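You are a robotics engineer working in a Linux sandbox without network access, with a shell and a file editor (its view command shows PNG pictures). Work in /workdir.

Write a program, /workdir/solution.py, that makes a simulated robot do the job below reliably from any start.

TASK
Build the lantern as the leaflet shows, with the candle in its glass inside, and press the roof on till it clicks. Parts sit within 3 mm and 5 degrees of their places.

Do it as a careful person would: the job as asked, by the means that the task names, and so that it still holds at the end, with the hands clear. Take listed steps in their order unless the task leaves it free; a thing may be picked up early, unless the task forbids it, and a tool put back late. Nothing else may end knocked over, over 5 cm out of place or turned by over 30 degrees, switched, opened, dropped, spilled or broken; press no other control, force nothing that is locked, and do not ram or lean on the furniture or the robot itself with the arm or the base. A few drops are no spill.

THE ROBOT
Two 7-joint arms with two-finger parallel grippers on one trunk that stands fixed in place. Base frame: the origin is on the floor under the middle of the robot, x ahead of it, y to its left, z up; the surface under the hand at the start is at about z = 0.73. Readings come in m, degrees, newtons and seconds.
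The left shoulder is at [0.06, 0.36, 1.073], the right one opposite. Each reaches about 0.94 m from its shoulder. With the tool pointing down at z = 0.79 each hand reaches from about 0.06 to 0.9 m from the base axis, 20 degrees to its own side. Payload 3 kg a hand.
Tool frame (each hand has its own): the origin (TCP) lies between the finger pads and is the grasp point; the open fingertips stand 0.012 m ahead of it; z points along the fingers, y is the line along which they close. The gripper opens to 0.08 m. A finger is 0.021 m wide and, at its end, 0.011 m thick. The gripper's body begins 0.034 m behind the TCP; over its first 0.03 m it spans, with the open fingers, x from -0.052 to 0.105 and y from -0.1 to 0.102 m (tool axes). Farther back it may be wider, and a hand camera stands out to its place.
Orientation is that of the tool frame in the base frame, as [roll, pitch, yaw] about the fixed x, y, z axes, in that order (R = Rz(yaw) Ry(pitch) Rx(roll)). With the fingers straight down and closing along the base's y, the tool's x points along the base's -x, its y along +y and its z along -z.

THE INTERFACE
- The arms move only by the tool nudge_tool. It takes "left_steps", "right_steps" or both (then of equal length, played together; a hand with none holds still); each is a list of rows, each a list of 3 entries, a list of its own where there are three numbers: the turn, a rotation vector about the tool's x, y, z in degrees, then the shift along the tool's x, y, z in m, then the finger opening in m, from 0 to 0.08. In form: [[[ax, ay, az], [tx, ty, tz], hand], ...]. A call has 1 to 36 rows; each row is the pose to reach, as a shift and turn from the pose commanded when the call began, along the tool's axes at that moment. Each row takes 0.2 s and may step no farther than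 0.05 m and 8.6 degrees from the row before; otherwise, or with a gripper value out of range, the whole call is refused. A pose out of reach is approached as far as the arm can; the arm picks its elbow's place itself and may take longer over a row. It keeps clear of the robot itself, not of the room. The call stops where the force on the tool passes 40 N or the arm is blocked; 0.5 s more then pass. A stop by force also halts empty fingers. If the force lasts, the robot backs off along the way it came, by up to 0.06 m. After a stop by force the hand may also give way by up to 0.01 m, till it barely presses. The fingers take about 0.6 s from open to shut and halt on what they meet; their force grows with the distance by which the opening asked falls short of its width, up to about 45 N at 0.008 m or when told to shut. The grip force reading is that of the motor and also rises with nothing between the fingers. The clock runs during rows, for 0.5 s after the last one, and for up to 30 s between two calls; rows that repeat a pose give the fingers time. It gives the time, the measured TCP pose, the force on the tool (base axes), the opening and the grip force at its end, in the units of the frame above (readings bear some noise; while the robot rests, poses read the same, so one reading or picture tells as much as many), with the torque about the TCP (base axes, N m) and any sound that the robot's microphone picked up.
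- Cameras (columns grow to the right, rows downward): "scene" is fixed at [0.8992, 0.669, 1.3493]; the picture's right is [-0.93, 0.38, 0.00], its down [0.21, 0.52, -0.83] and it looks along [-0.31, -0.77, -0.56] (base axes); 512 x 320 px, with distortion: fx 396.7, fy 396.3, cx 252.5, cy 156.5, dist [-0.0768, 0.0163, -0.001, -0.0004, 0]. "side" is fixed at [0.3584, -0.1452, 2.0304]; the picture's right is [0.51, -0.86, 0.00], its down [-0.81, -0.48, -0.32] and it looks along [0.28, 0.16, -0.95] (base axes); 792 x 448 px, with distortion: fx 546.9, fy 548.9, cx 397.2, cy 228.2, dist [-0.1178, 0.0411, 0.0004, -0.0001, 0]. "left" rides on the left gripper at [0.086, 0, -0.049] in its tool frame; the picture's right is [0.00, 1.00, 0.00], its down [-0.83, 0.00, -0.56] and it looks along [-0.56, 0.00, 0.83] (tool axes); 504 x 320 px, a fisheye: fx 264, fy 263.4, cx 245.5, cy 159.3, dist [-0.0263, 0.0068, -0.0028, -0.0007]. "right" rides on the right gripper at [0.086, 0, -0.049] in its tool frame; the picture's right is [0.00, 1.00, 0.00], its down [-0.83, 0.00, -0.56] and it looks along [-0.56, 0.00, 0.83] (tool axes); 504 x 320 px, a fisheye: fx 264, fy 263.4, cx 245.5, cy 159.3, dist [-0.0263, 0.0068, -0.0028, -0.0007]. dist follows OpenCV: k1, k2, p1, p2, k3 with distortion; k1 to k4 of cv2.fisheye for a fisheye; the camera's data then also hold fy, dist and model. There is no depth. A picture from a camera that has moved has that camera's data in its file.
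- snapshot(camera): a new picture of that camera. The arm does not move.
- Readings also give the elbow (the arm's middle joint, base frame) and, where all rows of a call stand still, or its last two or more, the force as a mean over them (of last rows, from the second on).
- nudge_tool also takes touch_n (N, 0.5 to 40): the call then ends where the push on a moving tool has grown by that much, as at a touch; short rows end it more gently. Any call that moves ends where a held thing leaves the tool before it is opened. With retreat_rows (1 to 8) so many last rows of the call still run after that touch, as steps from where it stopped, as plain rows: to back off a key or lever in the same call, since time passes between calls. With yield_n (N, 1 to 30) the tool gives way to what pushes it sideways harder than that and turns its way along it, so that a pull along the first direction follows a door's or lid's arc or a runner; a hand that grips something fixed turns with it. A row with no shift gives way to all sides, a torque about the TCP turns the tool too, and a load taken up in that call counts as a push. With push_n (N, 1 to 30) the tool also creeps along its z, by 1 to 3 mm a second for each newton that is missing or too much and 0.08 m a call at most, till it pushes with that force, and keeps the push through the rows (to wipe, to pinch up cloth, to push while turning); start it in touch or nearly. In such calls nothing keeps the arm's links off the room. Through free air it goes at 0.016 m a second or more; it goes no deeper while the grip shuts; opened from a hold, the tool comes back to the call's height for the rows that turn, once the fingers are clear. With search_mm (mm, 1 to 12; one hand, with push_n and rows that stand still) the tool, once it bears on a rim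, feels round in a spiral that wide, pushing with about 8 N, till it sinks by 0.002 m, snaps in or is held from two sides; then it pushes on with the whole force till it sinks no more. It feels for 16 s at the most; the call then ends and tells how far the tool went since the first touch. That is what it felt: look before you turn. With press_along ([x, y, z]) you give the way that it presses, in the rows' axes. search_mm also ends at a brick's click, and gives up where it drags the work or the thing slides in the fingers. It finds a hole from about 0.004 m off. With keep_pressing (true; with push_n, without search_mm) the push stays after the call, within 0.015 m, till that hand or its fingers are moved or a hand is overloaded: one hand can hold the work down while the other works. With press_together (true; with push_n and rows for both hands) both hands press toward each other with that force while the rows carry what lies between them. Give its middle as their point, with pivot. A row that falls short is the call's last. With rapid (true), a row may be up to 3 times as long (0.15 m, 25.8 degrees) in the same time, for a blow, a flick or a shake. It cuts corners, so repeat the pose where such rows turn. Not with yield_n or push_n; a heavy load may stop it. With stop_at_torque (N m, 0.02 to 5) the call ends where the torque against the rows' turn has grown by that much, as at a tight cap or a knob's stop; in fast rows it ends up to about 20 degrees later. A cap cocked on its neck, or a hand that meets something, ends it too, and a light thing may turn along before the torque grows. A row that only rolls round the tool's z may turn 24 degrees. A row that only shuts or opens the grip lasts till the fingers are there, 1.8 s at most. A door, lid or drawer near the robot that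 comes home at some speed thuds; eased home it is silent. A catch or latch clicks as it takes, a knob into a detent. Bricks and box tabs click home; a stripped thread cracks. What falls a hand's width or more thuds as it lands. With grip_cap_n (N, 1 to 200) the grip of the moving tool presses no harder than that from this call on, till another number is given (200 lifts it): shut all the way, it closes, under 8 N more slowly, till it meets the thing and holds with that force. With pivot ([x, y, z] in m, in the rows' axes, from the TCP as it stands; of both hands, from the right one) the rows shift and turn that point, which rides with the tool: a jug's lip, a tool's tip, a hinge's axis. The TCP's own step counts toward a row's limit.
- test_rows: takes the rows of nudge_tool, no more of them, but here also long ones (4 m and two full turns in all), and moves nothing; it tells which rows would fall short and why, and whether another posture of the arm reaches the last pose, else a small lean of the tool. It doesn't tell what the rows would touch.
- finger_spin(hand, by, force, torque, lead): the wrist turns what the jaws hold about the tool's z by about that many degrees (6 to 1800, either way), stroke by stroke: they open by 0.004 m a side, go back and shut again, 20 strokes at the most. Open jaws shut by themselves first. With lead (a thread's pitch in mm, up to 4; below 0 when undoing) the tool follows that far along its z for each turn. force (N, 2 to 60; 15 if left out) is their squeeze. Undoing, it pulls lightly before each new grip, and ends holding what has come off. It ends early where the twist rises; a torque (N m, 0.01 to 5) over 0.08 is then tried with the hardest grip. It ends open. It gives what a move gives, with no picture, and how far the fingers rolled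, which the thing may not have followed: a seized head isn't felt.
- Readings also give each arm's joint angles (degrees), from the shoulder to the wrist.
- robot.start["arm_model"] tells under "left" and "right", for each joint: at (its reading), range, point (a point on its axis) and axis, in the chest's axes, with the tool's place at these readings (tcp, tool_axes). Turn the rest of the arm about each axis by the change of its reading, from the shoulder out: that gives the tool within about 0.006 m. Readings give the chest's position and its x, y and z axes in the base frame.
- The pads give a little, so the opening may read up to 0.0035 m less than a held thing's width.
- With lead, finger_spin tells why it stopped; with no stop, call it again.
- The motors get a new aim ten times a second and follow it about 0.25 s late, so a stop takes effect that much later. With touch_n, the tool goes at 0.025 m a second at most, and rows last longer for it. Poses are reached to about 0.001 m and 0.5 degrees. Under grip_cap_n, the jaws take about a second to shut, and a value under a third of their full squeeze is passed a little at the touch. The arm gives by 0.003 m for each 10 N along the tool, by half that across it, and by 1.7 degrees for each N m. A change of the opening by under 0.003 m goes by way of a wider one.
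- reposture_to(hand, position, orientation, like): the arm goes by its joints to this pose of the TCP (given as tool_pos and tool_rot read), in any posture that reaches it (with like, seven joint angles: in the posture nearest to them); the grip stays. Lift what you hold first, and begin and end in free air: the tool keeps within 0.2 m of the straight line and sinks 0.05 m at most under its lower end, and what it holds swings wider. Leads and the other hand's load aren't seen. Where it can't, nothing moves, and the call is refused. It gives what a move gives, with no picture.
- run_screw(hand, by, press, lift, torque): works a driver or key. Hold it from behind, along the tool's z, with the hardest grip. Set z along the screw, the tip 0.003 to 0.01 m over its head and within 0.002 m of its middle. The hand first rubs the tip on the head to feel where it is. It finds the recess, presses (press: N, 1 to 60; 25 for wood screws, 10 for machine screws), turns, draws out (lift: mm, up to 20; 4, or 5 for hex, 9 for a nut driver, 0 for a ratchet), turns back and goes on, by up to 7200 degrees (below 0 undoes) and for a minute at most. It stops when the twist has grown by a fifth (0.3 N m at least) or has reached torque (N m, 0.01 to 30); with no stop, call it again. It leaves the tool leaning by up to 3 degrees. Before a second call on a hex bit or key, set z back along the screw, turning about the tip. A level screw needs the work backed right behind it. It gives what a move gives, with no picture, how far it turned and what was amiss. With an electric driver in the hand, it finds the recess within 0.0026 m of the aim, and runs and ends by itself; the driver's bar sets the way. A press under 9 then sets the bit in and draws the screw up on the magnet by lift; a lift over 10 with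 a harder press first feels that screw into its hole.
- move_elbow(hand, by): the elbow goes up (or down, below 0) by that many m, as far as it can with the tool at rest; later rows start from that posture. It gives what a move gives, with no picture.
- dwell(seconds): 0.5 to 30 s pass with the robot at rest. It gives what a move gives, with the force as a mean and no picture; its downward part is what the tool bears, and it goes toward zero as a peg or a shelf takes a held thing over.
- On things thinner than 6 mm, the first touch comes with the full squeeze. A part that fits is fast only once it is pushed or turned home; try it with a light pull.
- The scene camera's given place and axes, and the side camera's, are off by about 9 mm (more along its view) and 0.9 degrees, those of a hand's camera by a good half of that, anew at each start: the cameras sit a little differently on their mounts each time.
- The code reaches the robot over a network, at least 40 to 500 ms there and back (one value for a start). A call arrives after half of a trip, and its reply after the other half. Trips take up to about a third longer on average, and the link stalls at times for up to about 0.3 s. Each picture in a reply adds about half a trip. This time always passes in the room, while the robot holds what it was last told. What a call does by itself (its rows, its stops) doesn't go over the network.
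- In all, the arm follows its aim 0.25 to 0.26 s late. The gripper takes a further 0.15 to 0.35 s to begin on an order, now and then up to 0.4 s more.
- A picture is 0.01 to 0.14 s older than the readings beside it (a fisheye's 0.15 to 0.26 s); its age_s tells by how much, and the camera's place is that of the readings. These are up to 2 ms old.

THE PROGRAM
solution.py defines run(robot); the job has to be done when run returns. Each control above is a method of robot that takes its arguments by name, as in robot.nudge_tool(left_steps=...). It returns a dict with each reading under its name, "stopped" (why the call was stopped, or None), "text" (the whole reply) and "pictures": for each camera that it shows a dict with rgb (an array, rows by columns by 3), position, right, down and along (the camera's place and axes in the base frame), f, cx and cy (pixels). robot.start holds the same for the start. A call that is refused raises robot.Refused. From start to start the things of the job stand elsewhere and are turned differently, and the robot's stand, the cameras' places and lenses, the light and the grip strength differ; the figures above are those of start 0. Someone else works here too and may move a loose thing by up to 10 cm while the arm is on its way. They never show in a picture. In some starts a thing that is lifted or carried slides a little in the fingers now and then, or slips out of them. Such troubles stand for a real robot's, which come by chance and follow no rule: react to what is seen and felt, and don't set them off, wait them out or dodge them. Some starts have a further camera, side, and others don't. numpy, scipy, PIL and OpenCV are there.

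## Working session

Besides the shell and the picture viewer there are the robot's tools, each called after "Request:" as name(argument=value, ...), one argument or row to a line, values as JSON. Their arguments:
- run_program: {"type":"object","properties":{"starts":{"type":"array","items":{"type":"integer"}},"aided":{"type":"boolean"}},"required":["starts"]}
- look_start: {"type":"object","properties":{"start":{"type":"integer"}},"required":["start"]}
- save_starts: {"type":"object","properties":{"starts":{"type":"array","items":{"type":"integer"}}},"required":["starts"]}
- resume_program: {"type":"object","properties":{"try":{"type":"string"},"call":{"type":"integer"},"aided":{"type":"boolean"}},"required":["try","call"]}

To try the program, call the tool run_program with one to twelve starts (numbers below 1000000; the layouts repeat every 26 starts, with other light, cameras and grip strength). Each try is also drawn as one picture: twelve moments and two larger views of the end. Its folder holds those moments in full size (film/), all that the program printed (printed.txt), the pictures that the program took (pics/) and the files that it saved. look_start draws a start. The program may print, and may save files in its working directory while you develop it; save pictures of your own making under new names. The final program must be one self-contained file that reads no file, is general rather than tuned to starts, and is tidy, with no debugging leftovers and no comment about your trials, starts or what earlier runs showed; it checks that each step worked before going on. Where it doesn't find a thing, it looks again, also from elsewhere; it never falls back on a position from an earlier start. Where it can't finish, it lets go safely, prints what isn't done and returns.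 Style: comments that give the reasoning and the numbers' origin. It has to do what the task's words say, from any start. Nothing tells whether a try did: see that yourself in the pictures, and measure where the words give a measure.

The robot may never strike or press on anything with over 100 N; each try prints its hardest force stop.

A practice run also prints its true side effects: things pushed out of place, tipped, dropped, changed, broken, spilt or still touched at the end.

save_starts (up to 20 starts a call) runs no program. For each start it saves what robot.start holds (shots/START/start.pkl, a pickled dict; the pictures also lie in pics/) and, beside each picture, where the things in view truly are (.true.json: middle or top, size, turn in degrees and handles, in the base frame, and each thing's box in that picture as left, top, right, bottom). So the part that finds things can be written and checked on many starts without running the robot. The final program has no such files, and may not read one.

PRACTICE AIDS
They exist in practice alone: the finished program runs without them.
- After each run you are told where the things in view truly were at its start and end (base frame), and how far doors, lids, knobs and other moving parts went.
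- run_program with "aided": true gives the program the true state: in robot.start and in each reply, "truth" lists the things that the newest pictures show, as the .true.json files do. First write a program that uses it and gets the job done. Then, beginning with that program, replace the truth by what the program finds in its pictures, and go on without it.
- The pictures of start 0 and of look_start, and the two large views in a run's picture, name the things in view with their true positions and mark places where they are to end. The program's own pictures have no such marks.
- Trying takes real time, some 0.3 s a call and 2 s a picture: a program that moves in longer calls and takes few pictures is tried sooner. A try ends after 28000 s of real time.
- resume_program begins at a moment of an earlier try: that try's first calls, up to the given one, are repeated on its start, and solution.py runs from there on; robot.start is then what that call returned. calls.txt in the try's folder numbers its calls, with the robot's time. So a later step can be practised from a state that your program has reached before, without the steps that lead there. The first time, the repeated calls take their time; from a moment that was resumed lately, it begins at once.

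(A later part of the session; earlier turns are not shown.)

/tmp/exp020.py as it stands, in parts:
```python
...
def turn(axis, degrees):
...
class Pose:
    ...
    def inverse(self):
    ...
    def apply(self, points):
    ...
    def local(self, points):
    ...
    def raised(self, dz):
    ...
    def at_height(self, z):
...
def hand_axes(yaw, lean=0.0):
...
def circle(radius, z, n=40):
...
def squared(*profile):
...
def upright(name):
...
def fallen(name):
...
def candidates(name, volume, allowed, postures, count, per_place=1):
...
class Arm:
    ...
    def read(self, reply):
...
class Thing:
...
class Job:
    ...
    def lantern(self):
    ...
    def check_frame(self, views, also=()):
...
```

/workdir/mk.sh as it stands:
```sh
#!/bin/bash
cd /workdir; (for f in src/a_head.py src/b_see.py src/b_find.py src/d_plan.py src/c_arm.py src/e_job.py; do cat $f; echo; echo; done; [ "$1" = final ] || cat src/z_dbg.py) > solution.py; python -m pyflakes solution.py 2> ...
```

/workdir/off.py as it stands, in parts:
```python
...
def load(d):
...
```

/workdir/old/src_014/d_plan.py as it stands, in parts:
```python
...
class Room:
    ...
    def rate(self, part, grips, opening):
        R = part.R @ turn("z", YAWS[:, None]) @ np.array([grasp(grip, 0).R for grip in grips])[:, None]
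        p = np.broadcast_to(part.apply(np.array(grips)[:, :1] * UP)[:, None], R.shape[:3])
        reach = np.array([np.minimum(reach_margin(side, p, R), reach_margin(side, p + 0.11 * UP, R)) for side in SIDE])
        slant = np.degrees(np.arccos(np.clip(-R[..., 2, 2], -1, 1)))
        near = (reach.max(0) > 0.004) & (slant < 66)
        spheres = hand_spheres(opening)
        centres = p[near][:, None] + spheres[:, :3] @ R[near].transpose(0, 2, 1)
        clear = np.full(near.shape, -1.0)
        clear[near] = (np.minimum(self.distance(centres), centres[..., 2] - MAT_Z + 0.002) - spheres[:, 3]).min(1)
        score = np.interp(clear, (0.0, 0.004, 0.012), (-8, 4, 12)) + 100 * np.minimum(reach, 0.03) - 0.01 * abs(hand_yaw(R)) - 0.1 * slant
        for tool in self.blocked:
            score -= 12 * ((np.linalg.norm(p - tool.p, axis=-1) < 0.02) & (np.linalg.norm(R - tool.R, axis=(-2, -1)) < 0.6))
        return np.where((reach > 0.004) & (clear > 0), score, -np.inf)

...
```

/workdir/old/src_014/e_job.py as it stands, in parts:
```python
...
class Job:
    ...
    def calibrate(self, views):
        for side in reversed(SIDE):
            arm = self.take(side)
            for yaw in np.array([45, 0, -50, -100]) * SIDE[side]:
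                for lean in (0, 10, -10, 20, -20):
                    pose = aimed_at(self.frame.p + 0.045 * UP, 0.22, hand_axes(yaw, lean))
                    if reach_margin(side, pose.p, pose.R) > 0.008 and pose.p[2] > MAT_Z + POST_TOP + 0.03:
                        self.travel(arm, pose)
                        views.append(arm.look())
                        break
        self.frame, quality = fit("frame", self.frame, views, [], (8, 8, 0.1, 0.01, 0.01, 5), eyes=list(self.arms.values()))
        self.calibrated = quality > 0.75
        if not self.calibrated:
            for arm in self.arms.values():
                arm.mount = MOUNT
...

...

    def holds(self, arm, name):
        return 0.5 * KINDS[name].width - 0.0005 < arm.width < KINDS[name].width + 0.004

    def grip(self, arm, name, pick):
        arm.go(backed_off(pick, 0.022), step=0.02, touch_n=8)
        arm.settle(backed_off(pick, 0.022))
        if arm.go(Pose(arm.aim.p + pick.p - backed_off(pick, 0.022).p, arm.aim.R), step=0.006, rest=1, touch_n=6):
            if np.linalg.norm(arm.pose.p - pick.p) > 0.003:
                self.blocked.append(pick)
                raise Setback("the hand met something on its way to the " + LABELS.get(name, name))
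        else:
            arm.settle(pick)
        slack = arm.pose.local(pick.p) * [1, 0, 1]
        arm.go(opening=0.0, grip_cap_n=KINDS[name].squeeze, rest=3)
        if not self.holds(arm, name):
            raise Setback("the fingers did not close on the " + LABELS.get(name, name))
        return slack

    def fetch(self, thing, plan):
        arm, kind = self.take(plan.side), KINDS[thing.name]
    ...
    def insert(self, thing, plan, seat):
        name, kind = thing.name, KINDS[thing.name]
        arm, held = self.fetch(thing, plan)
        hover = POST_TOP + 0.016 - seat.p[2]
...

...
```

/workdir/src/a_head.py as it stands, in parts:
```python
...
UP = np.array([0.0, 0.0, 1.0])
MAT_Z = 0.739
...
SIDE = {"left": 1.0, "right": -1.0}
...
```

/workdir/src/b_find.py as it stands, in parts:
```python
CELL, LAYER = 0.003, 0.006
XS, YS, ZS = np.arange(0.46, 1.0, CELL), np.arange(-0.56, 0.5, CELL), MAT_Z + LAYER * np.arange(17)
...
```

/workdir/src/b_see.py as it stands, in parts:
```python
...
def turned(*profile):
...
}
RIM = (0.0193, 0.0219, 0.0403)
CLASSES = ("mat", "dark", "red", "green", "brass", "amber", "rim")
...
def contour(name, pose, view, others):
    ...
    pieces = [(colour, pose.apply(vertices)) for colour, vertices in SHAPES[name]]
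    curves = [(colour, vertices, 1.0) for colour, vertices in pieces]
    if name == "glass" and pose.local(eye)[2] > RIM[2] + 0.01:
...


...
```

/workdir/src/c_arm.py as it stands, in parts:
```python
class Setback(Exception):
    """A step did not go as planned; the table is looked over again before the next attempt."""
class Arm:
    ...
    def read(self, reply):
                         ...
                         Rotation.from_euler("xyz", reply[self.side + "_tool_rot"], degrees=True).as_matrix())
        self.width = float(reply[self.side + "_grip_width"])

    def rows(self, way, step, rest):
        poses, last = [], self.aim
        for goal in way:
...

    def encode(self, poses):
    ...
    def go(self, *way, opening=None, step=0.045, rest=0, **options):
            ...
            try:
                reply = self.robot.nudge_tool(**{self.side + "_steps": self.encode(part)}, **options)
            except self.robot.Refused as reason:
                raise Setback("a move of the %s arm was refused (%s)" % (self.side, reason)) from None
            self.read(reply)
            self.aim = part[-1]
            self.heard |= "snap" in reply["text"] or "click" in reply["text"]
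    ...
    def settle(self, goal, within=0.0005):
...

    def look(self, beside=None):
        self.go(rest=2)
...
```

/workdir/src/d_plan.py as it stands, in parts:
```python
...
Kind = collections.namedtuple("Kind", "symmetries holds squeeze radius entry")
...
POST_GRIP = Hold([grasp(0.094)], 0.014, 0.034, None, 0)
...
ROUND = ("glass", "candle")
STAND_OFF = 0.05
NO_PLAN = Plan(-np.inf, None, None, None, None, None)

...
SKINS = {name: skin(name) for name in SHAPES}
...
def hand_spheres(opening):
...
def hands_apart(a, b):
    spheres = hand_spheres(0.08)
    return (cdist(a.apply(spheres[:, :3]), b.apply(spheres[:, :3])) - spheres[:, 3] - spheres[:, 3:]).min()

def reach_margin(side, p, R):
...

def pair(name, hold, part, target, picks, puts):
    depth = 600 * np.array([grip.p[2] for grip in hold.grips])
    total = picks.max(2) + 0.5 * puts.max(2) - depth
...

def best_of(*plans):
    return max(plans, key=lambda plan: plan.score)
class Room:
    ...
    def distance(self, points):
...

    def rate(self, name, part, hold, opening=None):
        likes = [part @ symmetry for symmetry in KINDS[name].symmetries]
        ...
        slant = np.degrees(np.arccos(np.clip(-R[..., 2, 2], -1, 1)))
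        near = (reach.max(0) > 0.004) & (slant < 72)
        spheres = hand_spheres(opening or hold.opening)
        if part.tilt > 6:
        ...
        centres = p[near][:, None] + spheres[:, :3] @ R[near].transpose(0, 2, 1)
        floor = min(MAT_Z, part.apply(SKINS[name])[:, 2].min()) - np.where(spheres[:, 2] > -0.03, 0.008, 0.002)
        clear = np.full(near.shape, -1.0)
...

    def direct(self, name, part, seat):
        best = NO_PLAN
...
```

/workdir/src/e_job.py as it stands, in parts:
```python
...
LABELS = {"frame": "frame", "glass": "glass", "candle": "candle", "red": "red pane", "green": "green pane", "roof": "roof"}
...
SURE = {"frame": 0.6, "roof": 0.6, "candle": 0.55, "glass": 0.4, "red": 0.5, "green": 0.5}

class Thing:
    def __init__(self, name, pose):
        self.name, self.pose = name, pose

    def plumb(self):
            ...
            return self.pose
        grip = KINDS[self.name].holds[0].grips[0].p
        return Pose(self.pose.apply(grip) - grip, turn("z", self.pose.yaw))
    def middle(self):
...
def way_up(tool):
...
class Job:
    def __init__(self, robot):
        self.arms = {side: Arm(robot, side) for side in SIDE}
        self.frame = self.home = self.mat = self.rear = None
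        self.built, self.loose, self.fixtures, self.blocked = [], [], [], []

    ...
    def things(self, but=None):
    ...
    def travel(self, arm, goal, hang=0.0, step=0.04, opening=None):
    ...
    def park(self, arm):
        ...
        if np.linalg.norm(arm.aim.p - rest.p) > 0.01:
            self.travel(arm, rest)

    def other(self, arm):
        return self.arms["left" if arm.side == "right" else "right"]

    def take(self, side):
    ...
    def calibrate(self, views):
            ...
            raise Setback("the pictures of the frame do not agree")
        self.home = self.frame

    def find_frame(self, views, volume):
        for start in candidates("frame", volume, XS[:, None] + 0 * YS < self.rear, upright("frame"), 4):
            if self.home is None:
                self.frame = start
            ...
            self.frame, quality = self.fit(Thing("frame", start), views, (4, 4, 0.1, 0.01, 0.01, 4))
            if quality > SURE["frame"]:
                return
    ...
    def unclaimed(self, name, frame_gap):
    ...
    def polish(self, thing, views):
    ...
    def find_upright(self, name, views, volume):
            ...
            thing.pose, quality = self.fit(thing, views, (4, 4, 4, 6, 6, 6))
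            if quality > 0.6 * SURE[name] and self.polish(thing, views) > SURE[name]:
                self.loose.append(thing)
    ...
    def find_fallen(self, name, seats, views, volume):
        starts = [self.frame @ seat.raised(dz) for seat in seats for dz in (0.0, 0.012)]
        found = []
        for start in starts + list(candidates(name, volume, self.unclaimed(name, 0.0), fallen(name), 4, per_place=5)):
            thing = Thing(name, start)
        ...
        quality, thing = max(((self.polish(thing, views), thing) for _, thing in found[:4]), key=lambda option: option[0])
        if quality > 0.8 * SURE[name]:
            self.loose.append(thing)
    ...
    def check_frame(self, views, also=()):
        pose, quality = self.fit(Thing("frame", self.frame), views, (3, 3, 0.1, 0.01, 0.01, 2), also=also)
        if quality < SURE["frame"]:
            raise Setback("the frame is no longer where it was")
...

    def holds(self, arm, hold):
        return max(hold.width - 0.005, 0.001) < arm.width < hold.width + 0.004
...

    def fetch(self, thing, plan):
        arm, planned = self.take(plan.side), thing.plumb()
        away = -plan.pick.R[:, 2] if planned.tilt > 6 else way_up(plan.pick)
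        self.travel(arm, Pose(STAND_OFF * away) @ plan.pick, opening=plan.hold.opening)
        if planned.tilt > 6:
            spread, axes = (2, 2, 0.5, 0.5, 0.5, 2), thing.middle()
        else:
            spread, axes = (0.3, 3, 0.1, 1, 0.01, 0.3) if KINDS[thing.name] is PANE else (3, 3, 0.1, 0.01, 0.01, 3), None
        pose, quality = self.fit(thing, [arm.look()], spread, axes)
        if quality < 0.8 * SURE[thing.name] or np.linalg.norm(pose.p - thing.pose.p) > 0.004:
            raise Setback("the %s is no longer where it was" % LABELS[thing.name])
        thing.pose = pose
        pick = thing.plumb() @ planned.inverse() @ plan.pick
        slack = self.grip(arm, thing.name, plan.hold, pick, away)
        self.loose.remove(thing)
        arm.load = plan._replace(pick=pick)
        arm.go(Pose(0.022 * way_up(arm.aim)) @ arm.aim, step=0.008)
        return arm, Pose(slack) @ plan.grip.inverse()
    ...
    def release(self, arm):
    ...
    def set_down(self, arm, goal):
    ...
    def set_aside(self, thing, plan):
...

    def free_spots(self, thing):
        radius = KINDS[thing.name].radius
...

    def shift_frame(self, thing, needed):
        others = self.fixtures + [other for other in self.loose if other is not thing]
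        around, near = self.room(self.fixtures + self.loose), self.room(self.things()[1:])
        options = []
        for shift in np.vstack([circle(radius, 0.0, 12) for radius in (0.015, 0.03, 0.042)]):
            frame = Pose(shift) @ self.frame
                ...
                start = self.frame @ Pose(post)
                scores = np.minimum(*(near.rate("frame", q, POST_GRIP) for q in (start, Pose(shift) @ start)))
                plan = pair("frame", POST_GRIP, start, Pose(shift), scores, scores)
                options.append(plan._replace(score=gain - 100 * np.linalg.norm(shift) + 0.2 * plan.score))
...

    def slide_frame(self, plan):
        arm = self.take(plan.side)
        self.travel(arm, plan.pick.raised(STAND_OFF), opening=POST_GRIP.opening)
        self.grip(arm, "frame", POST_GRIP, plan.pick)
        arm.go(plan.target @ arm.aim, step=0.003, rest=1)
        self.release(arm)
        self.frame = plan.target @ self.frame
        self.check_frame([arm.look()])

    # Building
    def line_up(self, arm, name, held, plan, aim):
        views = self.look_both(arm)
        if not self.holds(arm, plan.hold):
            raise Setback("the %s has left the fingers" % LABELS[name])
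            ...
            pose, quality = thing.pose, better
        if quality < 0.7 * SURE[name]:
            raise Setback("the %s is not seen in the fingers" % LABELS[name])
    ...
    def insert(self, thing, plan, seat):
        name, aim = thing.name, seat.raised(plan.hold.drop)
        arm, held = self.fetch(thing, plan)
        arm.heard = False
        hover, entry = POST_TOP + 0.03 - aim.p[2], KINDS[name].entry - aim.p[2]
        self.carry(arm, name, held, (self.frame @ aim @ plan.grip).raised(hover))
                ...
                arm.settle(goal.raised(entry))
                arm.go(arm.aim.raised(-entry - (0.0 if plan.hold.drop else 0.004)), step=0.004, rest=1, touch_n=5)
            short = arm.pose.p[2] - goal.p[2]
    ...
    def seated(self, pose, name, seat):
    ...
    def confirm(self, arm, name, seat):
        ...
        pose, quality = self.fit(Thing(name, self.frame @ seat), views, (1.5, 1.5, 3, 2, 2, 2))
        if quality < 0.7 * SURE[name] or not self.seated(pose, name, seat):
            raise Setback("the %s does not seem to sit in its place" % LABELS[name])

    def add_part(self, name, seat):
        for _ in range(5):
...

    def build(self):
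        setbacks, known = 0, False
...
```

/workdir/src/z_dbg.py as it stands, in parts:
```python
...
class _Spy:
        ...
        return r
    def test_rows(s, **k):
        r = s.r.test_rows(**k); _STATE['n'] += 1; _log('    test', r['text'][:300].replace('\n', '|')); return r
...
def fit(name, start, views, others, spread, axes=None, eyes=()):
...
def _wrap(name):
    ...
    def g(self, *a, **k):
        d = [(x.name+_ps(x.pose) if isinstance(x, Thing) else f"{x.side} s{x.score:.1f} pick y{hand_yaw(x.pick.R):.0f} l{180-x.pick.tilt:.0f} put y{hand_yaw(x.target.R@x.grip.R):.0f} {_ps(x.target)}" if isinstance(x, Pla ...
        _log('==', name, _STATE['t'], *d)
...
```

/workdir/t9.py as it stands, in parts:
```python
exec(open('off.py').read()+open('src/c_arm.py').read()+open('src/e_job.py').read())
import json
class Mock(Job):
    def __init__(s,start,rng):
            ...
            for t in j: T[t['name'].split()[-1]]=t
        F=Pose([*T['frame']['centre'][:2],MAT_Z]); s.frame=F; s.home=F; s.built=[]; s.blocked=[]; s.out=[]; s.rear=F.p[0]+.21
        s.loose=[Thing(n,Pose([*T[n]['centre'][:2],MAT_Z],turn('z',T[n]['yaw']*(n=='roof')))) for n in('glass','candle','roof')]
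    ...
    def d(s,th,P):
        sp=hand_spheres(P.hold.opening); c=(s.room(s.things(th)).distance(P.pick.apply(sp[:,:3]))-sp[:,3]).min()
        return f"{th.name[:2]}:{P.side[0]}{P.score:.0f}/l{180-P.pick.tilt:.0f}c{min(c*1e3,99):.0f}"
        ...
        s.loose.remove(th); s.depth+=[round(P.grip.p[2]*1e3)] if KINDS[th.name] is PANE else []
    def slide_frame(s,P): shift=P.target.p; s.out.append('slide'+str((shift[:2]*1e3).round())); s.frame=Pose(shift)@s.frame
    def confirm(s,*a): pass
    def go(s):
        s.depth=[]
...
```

```bash
cd /workdir && python - <<'E'
import re,glob,collections,numpy as np
Q=collections.defaultdict(list)
for d in sorted(glob.glob('runs/0*_start*')):
    try: L=open(d+'/trace.txt').read()
    except: continue
    for m in re.finditer(r'fit (\w+) ([12]) (\(.*?\)).*? q([\d.]+) err \[(.*?)\]',L):
        e=np.linalg.norm([float(x) for x in m[5].split()])
        if m[3].startswith(('(3, 0.5','(1.5, 0.5')): continue
        Q[m[3][:12],m[1],m[2],bool(e<3)].append(float(m[4]))
for k in sorted(Q): print(k,len(Q[k]),np.percentile(Q[k],[0,5,25,50,100]).round(2))
E
```

```text
('(0.3, 3, 0.1', 'green', '1', False) 1 [0.44 0.44 0.44 0.44 0.44]
('(0.3, 3, 0.1', 'green', '1', True) 69 [0.14 0.57 0.76 0.8  0.94]
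('(0.3, 3, 0.1', 'red', '1', True) 91 [0.24 0.44 0.8  0.85 0.93]
('(0.5, 0.4, 5', 'candle', '1', True) 22 [0.7  0.71 0.75 0.77 0.84]
('(0.5, 0.4, 5', 'candle', '2', True) 14 [0.66 0.71 0.76 0.8  0.87]
('(0.5, 0.4, 5', 'glass', '1', True) 24 [0.34 0.38 0.43 0.47 0.57]
('(0.5, 0.4, 5', 'glass', '2', True) 17 [0.41 0.41 0.45 0.48 0.58]
('(0.5, 0.4, 5', 'green', '1', False) 1 [0.7 0.7 0.7 0.7 0.7]
('(0.5, 0.4, 5', 'green', '1', True) 43 [0.52 0.68 0.72 0.76 0.96]
('(0.5, 0.4, 5', 'green', '2', True) 16 [0.7  0.75 0.81 0.88 0.96]
('(0.5, 0.4, 5', 'red', '1', False) 4 [0.65 0.65 0.66 0.7  0.75]
('(0.5, 0.4, 5', 'red', '1', True) 42 [0.67 0.73 0.81 0.84 0.97]
('(0.5, 0.4, 5', 'red', '2', True) 19 [0.82 0.82 0.86 0.88 0.92]
('(0.5, 0.4, 5', 'roof', '2', True) 8 [0.58 0.66 0.82 0.84 0.91]
('(0.5, 1.5, 3', 'green', '1', True) 44 [0.4  0.49 0.62 0.68 0.79]
('(0.5, 1.5, 3', 'red', '1', True) 44 [0.52 0.55 0.66 0.7  0.82]
('(1.0, 0.4, 5', 'roof', '1', True) 24 [0.52 0.55 0.8  0.84 0.92]
('(1.5, 1.5, 2', 'candle', '1', True) 22 [0.57 0.57 0.58 0.61 0.66]
('(1.5, 1.5, 2', 'glass', '1', True) 24 [0.43 0.43 0.44 0.46 0.54]
('(1.5, 1.5, 2', 'roof', '1', True) 21 [0.79 0.8  0.9  0.92 0.94]
('(1.5, 1.5, 3', 'candle', '2', True) 16 [0.58 0.6  0.62 0.63 0.67]
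('(1.5, 1.5, 3', 'glass', '2', True) 19 [0.41 0.43 0.44 0.46 0.54]
('(1.5, 1.5, 3', 'green', '2', True) 20 [0.54 0.55 0.66 0.7  0.78]
('(1.5, 1.5, 3', 'red', '2', True) 23 [0.55 0.56 0.66 0.71 0.81]
('(1.5, 1.5, 3', 'roof', '2', True) 10 [0.81 0.82 0.86 0.91 0.93]
('(2, 2, 0.5, ', 'candle', '1', False) 2 [0.29 0.29 0.3  0.32 0.35]
('(2, 2, 0.5, ', 'candle', '1', True) 12 [0.73 0.76 0.8  0.83 0.9 ]
('(2, 2, 0.5, ', 'glass', '1', True) 4 [0.2  0.22 0.29 0.48 0.71]
('(2, 2, 0.5, ', 'red', '1', True) 9 [0.86 0.89 0.95 0.96 0.96]
('(3, 3, 0.1, ', 'candle', '1', False) 3 [0.   0.   0.   0.01 0.01]
('(3, 3, 0.1, ', 'candle', '1', True) 75 [0.71 0.77 0.88 0.89 0.93]
('(3, 3, 0.1, ', 'frame', '1', True) 306 [0.   0.88 0.94 0.96 0.98]
('(3, 3, 0.1, ', 'frame', '2', True) 176 [0.85 0.9  0.95 0.96 0.98]
('(3, 3, 0.1, ', 'glass', '1', False) 4 [0.03 0.03 0.03 0.04 0.05]
('(3, 3, 0.1, ', 'glass', '1', True) 85 [0.36 0.5  0.64 0.67 0.79]
('(3, 3, 0.1, ', 'roof', '1', False) 1 [0.07 0.07 0.07 0.07 0.07]
('(3, 3, 0.1, ', 'roof', '1', True) 43 [0.7  0.81 0.84 0.89 0.94]
```

```bash
cd /workdir && grep -E "fit (red|green) 1 \(0.3, 3" runs/0*/trace.txt | awk '{for(i=1;i<=NF;i++) if($i ~ /^q0/ && substr($i,2)+0<0.62) print}' | cut -c1-210; grep -E "fit frame 1 \(3, 3, 0.1" runs/0*/trace.txt | awk '{for(i=1;i<=NF;i++) if($i ~ /^q0/ && substr($i,2)+0<0.7) print}' | cut -c1-200; grep -E "fit glass 1 \(2, 2, 0.5" runs/0*/trace.txt | cut -c1-200
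```

```text
runs/011_start22/trace.txt:   fit red 1 (0.3, 3, 0.1, 1, 0.01, 0.3) [714.7,316.2,739.0]y1.4t0.2 -> [714.7,317.1,739.0]y1.3t0.7 q0.46 err [-0.3  0.7  0.5] 0.1s
runs/011_start24/trace.txt:   fit green 1 (0.3, 3, 0.1, 1, 0.01, 0.3) [714.5,115.6,739.0]y1.5t1.0 -> [714.5,116.1,739.0]y1.2t1.5 q0.60 err [-0.5  0.3  0.5] 0.1s
runs/011_start9/trace.txt:   fit green 1 (0.3, 3, 0.1, 1, 0.01, 0.3) [714.9,115.2,739.0]y1.2t1.3 -> [714.9,116.0,739.0]y1.0t1.7 q0.55 err [-0.1  0.4  0.5] 0.1s
runs/014_start19/trace.txt:   fit green 1 (0.3, 3, 0.1, 1, 0.01, 0.3) [764.3,115.0,739.0]y1.8t1.1 -> [764.2,116.3,739.0]y1.7t1.7 q0.44 err [-0.8  0.6  0.5] 0.0s
runs/017_start19/trace.txt:   fit green 1 (0.3, 3, 0.1, 1, 0.01, 0.3) [764.4,115.4,739.0]y1.8t1.0 -> [764.4,116.4,739.0]y1.7t1.6 q0.46 err [-0.7  0.7  0.5] 0.1s
runs/018_start3/trace.txt:   fit green 1 (0.3, 3, 0.1, 1, 0.01, 0.3) [715.2,165.8,739.0]y0.5t1.6 -> [715.2,159.5,739.2]y0.4t0.5 q0.44 err [ 0.2 -3.1  0.7] 0.1s
runs/018_start4/trace.txt:   fit green 1 (0.3, 3, 0.1, 1, 0.01, 0.3) [765.2,115.7,739.0]y0.6t1.6 -> [765.2,117.2,739.0]y0.6t2.4 q0.14 err [0.2 1.1 0.4] 0.1s
runs/020_start4/trace.txt:   fit red 1 (0.3, 3, 0.1, 1, 0.01, 0.3) [765.0,161.0,739.0]y0.3t0.9 -> [765.0,162.3,739.0]y0.2t0.7 q0.46 err [-0.  -0.3  0.5] 0.1s
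runs/020_start4/trace.txt:   fit red 1 (0.3, 3, 0.1, 1, 0.01, 0.3) [765.5,160.4,739.0]y0.0t0.9 -> [765.5,162.0,739.0]y-0.0t1.4 q0.24 err [ 0.5 -1.   0.5] 0.0s
runs/020_start4/trace.txt:   fit red 1 (0.3, 3, 0.1, 1, 0.01, 0.3) [765.4,160.8,739.0]y0.3t0.4 -> [765.4,162.0,739.0]y0.2t1.3 q0.43 err [ 0.4 -1.   0.5] 0.1s
runs/020_start4/trace.txt:   fit red 1 (0.3, 3, 0.1, 1, 0.01, 0.3) [765.6,159.7,739.0]y0.3t1.0 -> [765.6,161.5,739.0]y0.3t1.6 q0.26 err [-0.4 -0.7  0.5] 0.1s
runs/020_start4/trace.txt:   fit red 1 (0.3, 3, 0.1, 1, 0.01, 0.3) [765.4,159.2,739.0]y0.3t0.9 -> [765.4,161.1,739.0]y0.3t1.3 q0.25 err [-0.6 -0.9  0.5] 0.0s
runs/020_start4/trace.txt:   fit red 1 (0.3, 3, 0.1, 1, 0.01, 0.3) [765.6,160.1,739.0]y0.2t1.1 -> [765.6,161.6,739.0]y0.2t1.6 q0.29 err [-0.4 -0.6  0.5] 0.0s
runs/014_start19/trace.txt:   fit frame 1 (3, 3, 0.1, 0.01, 0.01, 2) [730.1,-69.9,739.0]y-0.2t0.0 -> [730.1,-69.9,739.0]y-0.2t0.0 q0.00 err [ 0.1  0.1 -0. ] 0.0s
runs/014_start19/trace.txt:   fit frame 1 (3, 3, 0.1, 0.01, 0.01, 2) [730.2,-69.8,739.0]y-0.2t0.0 -> [730.2,-69.8,739.0]y-0.2t0.0 q0.00 err [ 0.2  0.2 -0. ] 0.1s
runs/014_start19/trace.txt:   fit frame 1 (3, 3, 0.1, 0.01, 0.01, 2) [730.0,-69.6,739.0]y-0.3t0.0 -> [730.0,-69.6,739.0]y-0.3t0.0 q0.00 err [ 0.   0.4 -0. ] 0.1s
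runs/017_start19/trace.txt:   fit glass 1 (2, 2, 0.5, 0.5, 0.5, 2) [623.5,-24.7,736.2]y2.3t18.7 -> [623.5,-24.7,736.2]y2.2t18.6 q0.63 err [ 0.1  0.2 -0.9] 0.2s
runs/019_start12/trace.txt:   fit glass 1 (2, 2, 0.5, 0.5, 0.5, 2) [688.4,-94.8,761.5]y24.6t89.7 -> [688.3,-94.3,761.5]y25.0t89.7 q0.71 err [0.6 0.7 0.6] 0.1s
runs/022_start2/trace.txt:   fit glass 1 (2, 2, 0.5, 0.5, 0.5, 2) [683.5,-130.1,740.2]y0.2t8.5 -> [682.4,-129.4,740.3]y-0.1t8.5 q0.32 err [-1.6 -0.3 -0.9] 0.2s
runs/022_start2/trace.txt:   fit glass 1 (2, 2, 0.5, 0.5, 0.5, 2) [683.5,-127.2,740.7]y-0.4t6.0 -> [682.7,-126.6,740.6]y-0.4t6.1 q0.20 err [-2.1  0.4 -0.5] 0.1s
```

```bash
cd /workdir && python - <<'E'
import re
def sub(f,a,b,n=1):
    s=open(f).read(); assert s.count(a)==n,(f,a,s.count(a)); open(f,'w').write(s.replace(a,b))
def between(f,a,b,new):
    s=open(f).read(); i=s.index(a); j=s.index(b,i) if b else len(s); open(f,'w').write(s[:i]+new+s[j:])
P='src/d_plan.py'
between(P,'Hold = ','ROUND = ','''Kind = collections.namedtuple("Kind", "symmetries grips other_grips width opening squeeze radius drop entry")
Plan = collections.namedtuple("Plan", "score side pick grip target")


def grasp(height, lean=0, yaw=0):
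    return Pose(height * UP, hand_axes(yaw, lean))


def spins(step):
    return [Pose(R=turn("z", yaw)) for yaw in range(0, 360, step)]


def leaning(*heights):
    return [grasp(height, lean) for height in heights for lean in range(-90, 91, 5)]


PINCHES = [grasp(height, lean) for height in (0.071, 0.079) for lean in range(-30, 31, 5)]
KNOB_GRIPS = [grasp(0.053, lean, yaw) for lean in range(-55, 56, 5) for yaw in range(0, 90, 5)]
PANE = Kind(spins(180) + [Pose(0.089 * UP, turn(axis, 180)) for axis in "xy"], PINCHES, PINCHES,
            width=0.003, opening=0.03, squeeze=200, radius=0.036, drop=0.0, entry=0.107)
KINDS = {
    "glass": Kind(spins(5), [grasp(0.038)], leaning(0.028, 0.038),
                  width=0.043, opening=0.058, squeeze=25, radius=0.022, drop=0.019, entry=0.036),
    "candle": Kind(spins(5), [grasp(0.047)], leaning(0.037, 0.047),
                   width=0.034, opening=0.048, squeeze=200, radius=0.017, drop=0.005, entry=0.065),
    "red": PANE,
    "green": PANE,
    "roof": Kind(spins(90), KNOB_GRIPS + [grasp(0.056)], KNOB_GRIPS,
                 width=0.02, opening=0.04, squeeze=200, radius=0.066, drop=0.0, entry=0.107),
    "frame": Kind(spins(90), [grasp(0.094)], [], width=0.014, opening=0.034, squeeze=200, radius=0.055, drop=0.0, entry=0.0),
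}
''')
sub(P,'''KNOB_GRIPS = [grasp(0.053, lean, yaw) for lean''','''KNOB_GRIPS = [grasp(0.053 + 0.003 * (abs(lean) > 10), lean, yaw) for lean''')
sub(P,'KNOB_GRIPS + [grasp(0.056)], ','KNOB_GRIPS, ')
sub(P,'Plan(-np.inf, None, None, None, None, None)','Plan(-np.inf, None, None, None, None)')
between(P,'def pair(','def best_of','''def pair(name, grips, part, target, picks, puts):
    total = picks.max(2) + 0.5 * puts.max(2) - 600 * np.array([grip.p[2] for grip in grips])
    s, g = np.unravel_index(total.argmax(), total.shape)
    if not np.isfinite(total[s, g]):
        return NO_PLAN
    first, second = (KINDS[name].symmetries[scores[s, g].argmax()] @ grips[g] for scores in (picks, puts))
    return Plan(picks[s, g].max(), list(SIDE)[s], part @ first, second, target)


''')
sub(P,'def rate(self, name, part, hold, opening=None)','def rate(self, name, part, grips, opening=None)')
sub(P,'for grip in hold.grips','for grip in grips',2)
sub(P,'opening or hold.opening','opening or KINDS[name].opening')
sub(P,'(slant < 72)','(slant < 63)')
sub(P,"floor = min(MAT_Z, part.apply(SKINS[name])[:, 2].min()) - np.where(spheres[:, 2] > -0.03, 0.008, 0.002)","floor = MAT_Z - np.where(spheres[:, 2] > -0.03, 0.005, 0.002)")
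between(P,'    def direct(',None,'''    def access(self, name, part):
        return self.rate(name, part, KINDS[name].other_grips).max()

    def direct(self, name, part, seat):
        kind = KINDS[name]
        target = seat.raised(kind.drop)
        puts = self.rate(name, target, kind.grips, kind.width + 0.008)
        return pair(name, kind.grips, part, target, self.rate(name, part, kind.grips), puts)

    def detour(self, name, part, rests, worth):
        grips = KINDS[name].other_grips
        picks = self.rate(name, part, grips)
        best, tried = NO_PLAN, 0
        for rest in sorted(rests, key=lambda rest: np.linalg.norm(rest.p - part.p)):
            cost = 6 + 5 * np.linalg.norm(rest.p - part.p)
            if picks.max() + 3 - cost <= best.score or tried == 40:
                break
            if not any(np.isfinite(scores).any() and reach_margin(side, rest.p + 0.15 * UP, hand_axes(0)) > -0.1
                       for side, scores in zip(SIDE, picks)):
                continue
            onward = worth(rest)
            if min(picks.max(), onward) + 1.5 + 0.1 * onward - cost > best.score + 0.5:
                puts, tried = self.rate(name, rest, grips), tried + 1
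                plan = pair(name, grips, part, rest, picks, np.where(puts > 0, puts, -np.inf))
                score = min(plan.score, onward, puts.max()) + 0.1 * (puts.max() + onward) - cost
                best = best_of(best, plan._replace(score=score))
        return best
''')
S='src/b_see.py'
sub(S,'RIM = (0.0193','FOOT = turned((0.0171, 0.0), (0.0171, 0.0102))\nRIM = (0.0193')
sub(S,'''    curves = [(colour, vertices, 1.0)''','''    if name == "candle" and pose.tilt > 45:
        pieces.append(("green", pose.apply(FOOT)))
    curves = [(colour, vertices, 1.0)''')
A='src/c_arm.py'
sub(A,'''        self.width = float(''','''        self.joints = reply[self.side + "_joint angles"]
        self.width = float(''')
between(A,'    def rows(','    def rows(','''    def command(self, control, **arguments):
        try:
            reply = control(**arguments)
        except self.robot.Refused as reason:
            raise Setback("a move of the %s arm was refused (%s)" % (self.side, reason)) from None
        self.read(reply)
        return reply

''')
between(A,'            try:\n                reply = self.robot.nudge','            self.aim = part[-1]','''            reply = self.command(self.robot.nudge_tool, **{self.side + "_steps": self.encode(part)}, **options)
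''')
sub(A,'''    def look(self''','''    def unwind(self):
        self.command(self.robot.move_elbow, hand=self.side, by=0.3)
        swing, pitch, twist, elbow, _, wrist, roll = self.joints
        like = [swing + twist, pitch * math.cos(math.radians(twist)), 0.0, elbow, 0.0, wrist, roll]
        self.command(self.robot.reposture_to, hand=self.side, position=self.aim.p.tolist(), like=like,
                     orientation=Rotation.from_matrix(self.aim.R).as_euler("xyz", degrees=True).tolist())
        self.aim = self.pose

    def look(self''')
J='src/e_job.py'
between(J,'SURE = ','\n\nclass Thing','SURE, LIKELY = 0.55, 0.28\n')
sub(J,'KINDS[self.name].holds[0].grips[0].p','KINDS[self.name].grips[0].p')
sub(J,'''        spheres = hand_spheres(0.08)
        hang =''','''        if arm.load is None and abs(arm.joints[2]) > 55:
            arm.go(arm.aim.at_height(max(arm.aim.p[2], 1.0)))
            arm.unwind()
        spheres = hand_spheres(0.08)
        hang =''')
sub(J,'''            self.travel(arm, rest)
''','''            self.travel(arm, rest)
            if arm.load is None and abs(arm.joints[2]) > 18:
                arm.unwind()
''')
sub(J,'quality > SURE["frame"]','quality > SURE')
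sub(J,'quality < SURE["frame"]','quality < SURE')
sub(J,'if quality > 0.6 * SURE[name] and self.polish(thing, views) > SURE[name]:','if quality > LIKELY and self.polish(thing, views) > SURE:')
sub(J,'''        found = []
        for start in starts + list(candidates(name, volume, self.unclaimed(name, 0.0), fallen(name), 4, per_place=5)):''','''        starts += candidates(name, volume, self.unclaimed(name, 0.0), upright(name), 3)
        starts += candidates(name, volume, self.unclaimed(name, 0.0), fallen(name), 4, per_place=5)
        found = []
        for start in starts:''')
sub(J,'if quality > 0.8 * SURE[name]:','if quality > 0.75 * SURE:')
between(J,'    def holds(','    def fetch(','''    def holds(self, arm, name):
        return max(KINDS[name].width - 0.005, 0.001) < arm.width < KINDS[name].width + 0.004

    def grip(self, arm, name, pick, away=UP):
        above = Pose(0.026 * away) @ pick
        arm.go(Pose(STAND_OFF * away) @ pick, above, step=0.02, touch_n=8)
        arm.settle(above)
        if not arm.go(Pose(arm.aim.p + pick.p - above.p, arm.aim.R), step=0.006, rest=1, touch_n=6):
            arm.settle(pick)
        elif np.linalg.norm(arm.pose.p - pick.p) > 0.003:
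            self.blocked.append(pick)
            raise Setback("the hand met something on its way to the " + LABELS[name])
        slack = arm.pose.local(pick.p) * [1, 0, 1]
        arm.go(opening=0.0, grip_cap_n=KINDS[name].squeeze, rest=3)
        if not self.holds(arm, name):
            raise Setback("the fingers did not close on the " + LABELS[name])
        return slack

''')
between(J,'    def fetch(','        arm.go(Pose(0.022 * way_up','''    def fetch(self, thing, plan):
        arm, planned, kind = self.take(plan.side), thing.plumb(), KINDS[thing.name]
        away, aside, spread = way_up(plan.pick), 0.0, (3, 3, 0.1, 0.01, 0.01, 3)
        if planned.tilt > 6:
            away, spread = -plan.pick.R[:, 2], (2, 2, 0.5, 0.5, 0.5, 2)
        elif kind is PANE:
            aside, spread = 0.03 * plan.pick.R[:, 1], (0.3, 3, 0.1, 1, 0.01, 0.3)
        self.travel(arm, Pose(STAND_OFF * away + aside) @ plan.pick, opening=kind.opening)
        pose, quality = self.fit(thing, [arm.look()], spread, thing.middle() if planned.tilt > 6 else None)
        if quality < LIKELY or np.linalg.norm(pose.p - thing.pose.p) > 0.004:
            raise Setback("the %s is no longer where it was" % LABELS[thing.name])
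        thing.pose = pose
        pick = thing.plumb() @ planned.inverse() @ plan.pick
        slack = self.grip(arm, thing.name, pick, away)
        self.loose.remove(thing)
        arm.load = thing.name, pick
''')
between(J,'    def free_spots(','    def shift_frame(','''    def free_spots(self, thing, radius):
        margin = cv2.distanceTransform(self.mat, cv2.DIST_L2, 5)[::5, ::5] * CELL
        spots = np.array([[XS[5 * i], YS[5 * j], MAT_Z] for i, j in np.argwhere(margin > radius + 0.008)]).reshape(-1, 3)
        return [Pose(spot) for spot in spots[self.room(self.things(thing)).distance(spots + 0.01 * UP) > radius + 0.014]]

    def access(self, thing, others):
        return self.room(others).access(thing.name, thing.plumb())

    def clear_neighbour(self, thing, needed):
        for other in self.loose:
            rest, radius = [t for t in self.things(thing) if t is not other], KINDS[other.name].radius
            if other is not thing and KINDS[other.name] is not PANE and self.access(thing, rest) > needed:
                gap = max(0.12, np.linalg.norm(other.pose.p - thing.pose.p) + 0.03)
                spots = [spot for spot in self.free_spots(other, radius) if np.linalg.norm(spot.p - thing.pose.p) > gap]
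                room = self.room(self.things(other))
                plan = room.detour(other.name, other.plumb(), spots, lambda spot: min(room.access(other.name, spot), 12))
                if plan.score > -8:
                    self.set_aside(other, plan)
                    return True
        return False

''')
sub(J,'near.rate("frame", q, POST_GRIP)','near.rate("frame", q, grips)')
sub(J,'pair("frame", POST_GRIP,','pair("frame", grips,')
sub(J,'''        options = []
        for shift''','''        options, grips = [], KINDS["frame"].grips
        for shift''')
sub(J,'opening=POST_GRIP.opening','opening=KINDS["frame"].opening')
sub(J,'self.grip(arm, "frame", POST_GRIP, plan.pick)','self.grip(arm, "frame", plan.pick)')
sub(J,'self.holds(arm, plan.hold)','self.holds(arm, name)')
sub(J,'if quality < 0.7 * SURE[name]:','if quality < LIKELY:')
sub(J,'if quality < 0.7 * SURE[name] or','if quality < LIKELY or')
sub(J,'name, aim = thing.name, seat.raised(plan.hold.drop)','name, kind = thing.name, KINDS[thing.name]\n        aim = seat.raised(kind.drop)')
sub(J,'KINDS[name].entry - aim.p[2]','kind.entry - aim.p[2]')
sub(J,'(0.0 if plan.hold.drop else 0.004)','(0.0 if kind.drop else 0.004)')
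between(J,'    def add_part(','    def build(','''    def best_detour(self, thing, seat):
        name, radius, room = thing.name, KINDS[thing.name].radius, self.room(self.things(thing))
        plan = room.detour(name, thing.plumb(), self.free_spots(thing, radius),
                           lambda spot: room.direct(name, spot, self.frame @ seat).score)
        if name in ROUND and thing.pose.tilt > 45 and plan.score < 3:
            lying = Pose([-0.03, 0.0, radius], turn("y", 90))
            rests = [spot @ spin @ lying for spot in self.free_spots(thing, 0.05)[::7] for spin in spins(90)]
            plan = best_of(plan, room.detour(name, thing.pose, rests,
                                             lambda rest: room.rate(name, rest, [grasp(0.037, lean) for lean in (-60, 60)]).max()))
        return plan

    def add_part(self, name, seat):
        for _ in range(5):
            choice = [thing for thing in self.loose if thing.name == name]
            if not choice:
                raise Setback("the %s is not to be seen" % LABELS[name])
            for thing in choice:
                if self.seated(thing.pose, name, seat) and (name != "roof" or any(arm.heard for arm in self.arms.values())):
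                    return self.loose.remove(thing)
            thing, direct = max(((thing, self.room(self.things(thing)).direct(name, thing.plumb(), self.frame @ seat))
                                 for thing in choice), key=lambda option: option[1].score)
            plan = direct
            if plan.score < 8 and KINDS[name] is not PANE:
                plan = best_of(direct, self.best_detour(thing, seat))
            needed = max(self.access(thing, self.things(thing)), 0) + 3
            if plan.score < -1 and needed < 7 and (self.clear_neighbour(thing, needed) or self.shift_frame(thing, needed)):
                continue
            if plan is NO_PLAN:
                raise Setback("no hand can get at the " + LABELS[name])
            if plan is direct:
                self.insert(thing, plan, seat)
                return self.confirm(self.arms[plan.side], name, seat)
            self.set_aside(thing, plan)
        raise Setback("the %s could not be brought within reach" % LABELS[name])

    def let_go(self):
        for arm in self.arms.values():
            if arm.load and self.holds(arm, arm.load[0]):
                _, pick = arm.load
                self.park(self.other(arm))
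                self.travel(arm, pick.raised(0.035), hang=0.1, step=0.02)
                arm.settle(pick.raised(0.035))
                self.set_down(arm, pick)
            elif arm.opening == 0.0:
                self.release(arm)

''')
sub('t9.py','hand_spheres(P.hold.opening)','hand_spheres(KINDS[th.name].opening)')
sub('src/z_dbg.py',"    def test_rows(s","""    def reposture_to(s, **k):
        r = s.r.reposture_to(**k); _STATE['n'] += 2; print('  unwind', _STATE['n'], k['hand'], np.round(k['like']), np.round(r[k['hand']+'_joint angles']), np.round(np.array(r[k['hand']+'_tool_pos'])*1e3)); return r
    def test_rows(s""")
E
./mk.sh; timeout 560 python t9.py "range(26)" v
```

```text
1110 solution.py
0 0  [79, 71, 79, 79] 2
1 1 slide[-42.   0.] ca:l6/l25c13>[ 0.12 -0.11] [79, 71, 79, 79] 16
2 2 gl:r7/l15c12>[ 0.13 -0.06] [79, 71, 79, 79] 7
3 3  [79, 71, 79, 79] 2
4 4  [79, 79, 79, 79] 2
5 5  [79, 71, 79, 79] 3
6 6 gl:r6/l20c12>[ 0.13 -0.02] [79, 71, 79, 79] 19
7 7  [79, 71, 79, 79] 4
8 8 ca:r7/l30c19>[ 0.11 -0.07] [79, 71, 79, 79] 11
9 9 gl:r6/l30c17>[ 0.13 -0.05] [79, 71, 79, 79] 12
10 10  [79, 71, 79, 79] 3
11 11 ca:r10/l10c15>[ 0.13 -0.07] [79, 71, 79, 79] 7
12 12  [79, 71, 79, 79] 2
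13 13  [79, 71, 79, 79] 4
14 14  [79, 71, 79, 79] 3
15 15  [79, 71, 79, 79] 3
16 16 slide[-15. -26.] [79, 71, 79, 71] 19
17 17  [79, 71, 79, 79] 2
18 18 gl:l10/l15c14>[-0.06  0.17] ca:r11/l0c13>[-0.06 -0.13] [79, 79, 79, 79] 11
19 19  [79, 79, 79, 79] 2
20 20  [79, 71, 79, 79] 2
21 21 gl:r4/l0c3 [79, 71, 79, 79] 24
22 22  [79, 79, 79, 79] 2
23 23 gl:r7/l25c19>[-0.01 -0.12] [79, 71, 79, 79] 12
24 24 gl:r5/l25c13>[ 0.08 -0.13] [79, 71, 79, 79] 19
25 25  [79, 71, 79, 79] 2
```

```bash
cd /workdir && ls shots/1/pics; python -c "
import json,glob
f=sorted(glob.glob('shots/1/pics/*side.true.json') or glob.glob('shots/1/pics/*scene.true.json'))[0]; j=json.load(open(f)); print(type(j)); print(json.dumps(j)[:2200])"
```

```text
000_left.json
000_left.png
000_left.true.json
000_right.json
000_right.png
000_right.true.json
000_scene.json
000_scene.png
000_scene.true.json
000_side.json
000_side.png
000_side.true.json
<class 'dict'>
{"time_s": 0.0, "things": [{"name": "amber votive glass", "centre": [0.7, -0.199, 0.759], "size": [0.044, 0.044, 0.04], "yaw": 40.0, "tilt": 0, "foot_top_z": [0.739, 0.779], "box": [316, 307, 339, 334]}, {"name": "striped votive candle", "centre": [0.832, 0.007, 0.77], "size": [0.034, 0.034, 0.061], "yaw": -44.0, "tilt": 0, "foot_top_z": [0.739, 0.8], "box": [426, 278, 443, 302]}, {"name": "lantern pane", "centre": [0.765, 0.317, 0.783], "size": [0.071, 0.003, 0.089], "yaw": 0.0, "tilt": 2, "foot_top_z": [0.739, 0.828], "box": [473, 175, 501, 208]}, {"name": "lantern pane", "centre": [0.765, 0.217, 0.783], "size": [0.071, 0.003, 0.089], "yaw": 0.0, "tilt": 2, "foot_top_z": [0.739, 0.828], "box": [451, 196, 479, 230]}, {"name": "lantern pane", "centre": [0.765, 0.267, 0.783], "size": [0.071, 0.003, 0.089], "yaw": 0.0, "tilt": 2, "foot_top_z": [0.739, 0.828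], "box": [463, 185, 490, 218]}, {"name": "lantern pane", "centre": [0.765, 0.167, 0.783], "size": [0.071, 0.003, 0.089], "yaw": 0.0, "tilt": 2, "foot_top_z": [0.739, 0.828], "box": [440, 209, 467, 243]}, {"name": "lantern roof", "centre": [0.819, -0.21, 0.77], "size": [0.104, 0.104, 0.062], "yaw": 136.0, "tilt": 0, "foot_top_z": [0.739, 0.801], "box": [340, 335, 392, 390]}, {"name": "lantern frame", "centre": [0.73, 0.03, 0.79], "size": [0.104, 0.104, 0.102], "yaw": -90.0, "tilt": 0, "foot_top_z": [0.739, 0.841], "box": [376, 218, 436, 291]}, {"name": "lantern board", "centre": [0.785, 0.03, 0.743], "size": [0.7, 0.31, 0.027], "yaw": -90.0, "tilt": 0, "foot_top_z": [0.73, 0.757], "box": [268, 173, 548, 443]}]}
```

View /workdir/start0/pics/000_side.png

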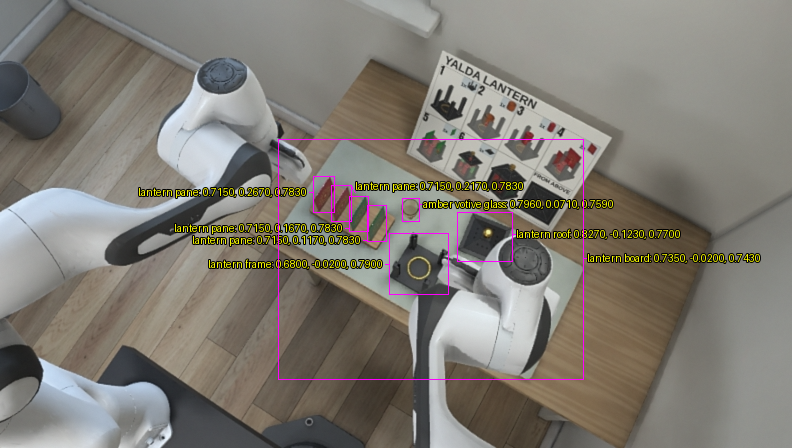

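```bash
cd /workdir && cat > ed.py <<'E'
def sub(f,a,b,n=1):
    s=open(f).read(); assert s.count(a)==n,(f,a,s.count(a)); open(f,'w').write(s.replace(a,b))
def between(f,a,b,new):
    s=open(f).read(); i=s.index(a); j=s.index(b,i) if b else len(s); open(f,'w').write(s[:i]+new+s[j:])
H,S,F,P,A,J=[f'src/{n}.py' for n in ('a_head','b_see','b_find','d_plan','c_arm','e_job')]
E
python - <<'E'
from ed import *
sub(J,'''        self.frame = self.home = self.mat = self.rear = None
''','''        self.frame = self.mat = self.rear = None
        self.calibrated, self.shifted = False, np.zeros(3)
''')
sub(J,'self.home = self.frame','self.calibrated = True')
sub(J,'if self.home is None:','if not self.calibrated:')
between(J,'    def shift_frame(','    def slide_frame(','''    def plan_slide(self, shift):
        frame, grips = Pose(shift) @ self.frame, KINDS["frame"].grips
        i, j = np.rint((frame.apply(squared((KINDS["frame"].radius, 0.0)))[:, :2] - [XS[0], YS[0]]) / CELL).astype(int).T
        if (np.linalg.norm(self.shifted + shift) > 0.045 or not self.mat[i, j].all()
                or self.room(self.fixtures + self.loose).distance(frame.apply(SKINS["frame"])).min() < 0.012):
            return NO_PLAN
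        room, plans = self.room(self.things()[1:]), []
        for post in squared((0.039, 0.0)):
            start = self.frame @ Pose(post)
            scores = np.minimum(room.rate("frame", start, grips), room.rate("frame", Pose(shift) @ start, grips))
            plans.append(pair("frame", grips, start, Pose(shift), scores, scores))
        return best_of(*plans)

    def shift_frame(self, thing, needed):
        others, best = self.fixtures + [other for other in self.loose if other is not thing], NO_PLAN
        for shift in np.vstack([circle(radius, 0.0, 12) for radius in (0.015, 0.03, 0.042)]):
            gain = self.access(thing, [Thing(part.name, Pose(shift) @ part.pose) for part in self.lantern()] + others)
            if gain > needed:
                plan = self.plan_slide(shift)
                best = best_of(best, plan._replace(score=gain - 100 * np.linalg.norm(shift) + 0.2 * plan.score))
        return self.slide_frame(best)

''')
sub(J,'''    def slide_frame(self, plan):
''','''    def slide_frame(self, plan):
        if plan is NO_PLAN:
            return False
''')
sub(J,'''        self.frame = plan.target @ self.frame
        self.check_frame([arm.look()])
''','''        self.frame, self.shifted = plan.target @ self.frame, self.shifted + plan.target.p
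        self.check_frame([arm.look()])
        return True
''')
sub(J,'''    def add_part(self, name, seat):
''','''    def add_part(self, name, seat):
        if KINDS[name] is PANE and self.shifted.any():
            self.slide_frame(self.plan_slide(-self.shifted))
''')
sub('t9.py','s.home=F;','s.shifted=np.zeros(3);')
sub('t9.py',"def slide_frame(s,P): shift=P.target.p; s.out.append('slide'+str((shift[:2]*1e3).round())); s.frame=Pose(shift)@s.frame","""def slide_frame(s,P):
        if P is NO_PLAN: return False
        shift=P.target.p; s.out.append('slide'+str((shift[:2]*1e3).round())); s.frame=Pose(shift)@s.frame; s.shifted=s.shifted+shift; return True""")
sub('src/z_dbg.py',"if isinstance(x, Plan) else","if isinstance(x, Plan) and x.side else")
E
./mk.sh; timeout 560 python t9.py "[1,16,21]" v
```

```text
1117 solution.py
1 1 slide[-42.   0.] ca:l6/l25c13>[ 0.12 -0.11] slide[42. -0.] [79, 71, 79, 79] 17
16 16 slide[-15. -26.] slide[15. 26.] [79, 71, 79, 79] 15
21 21 gl:r4/l0c3 [79, 71, 79, 79] 23
```

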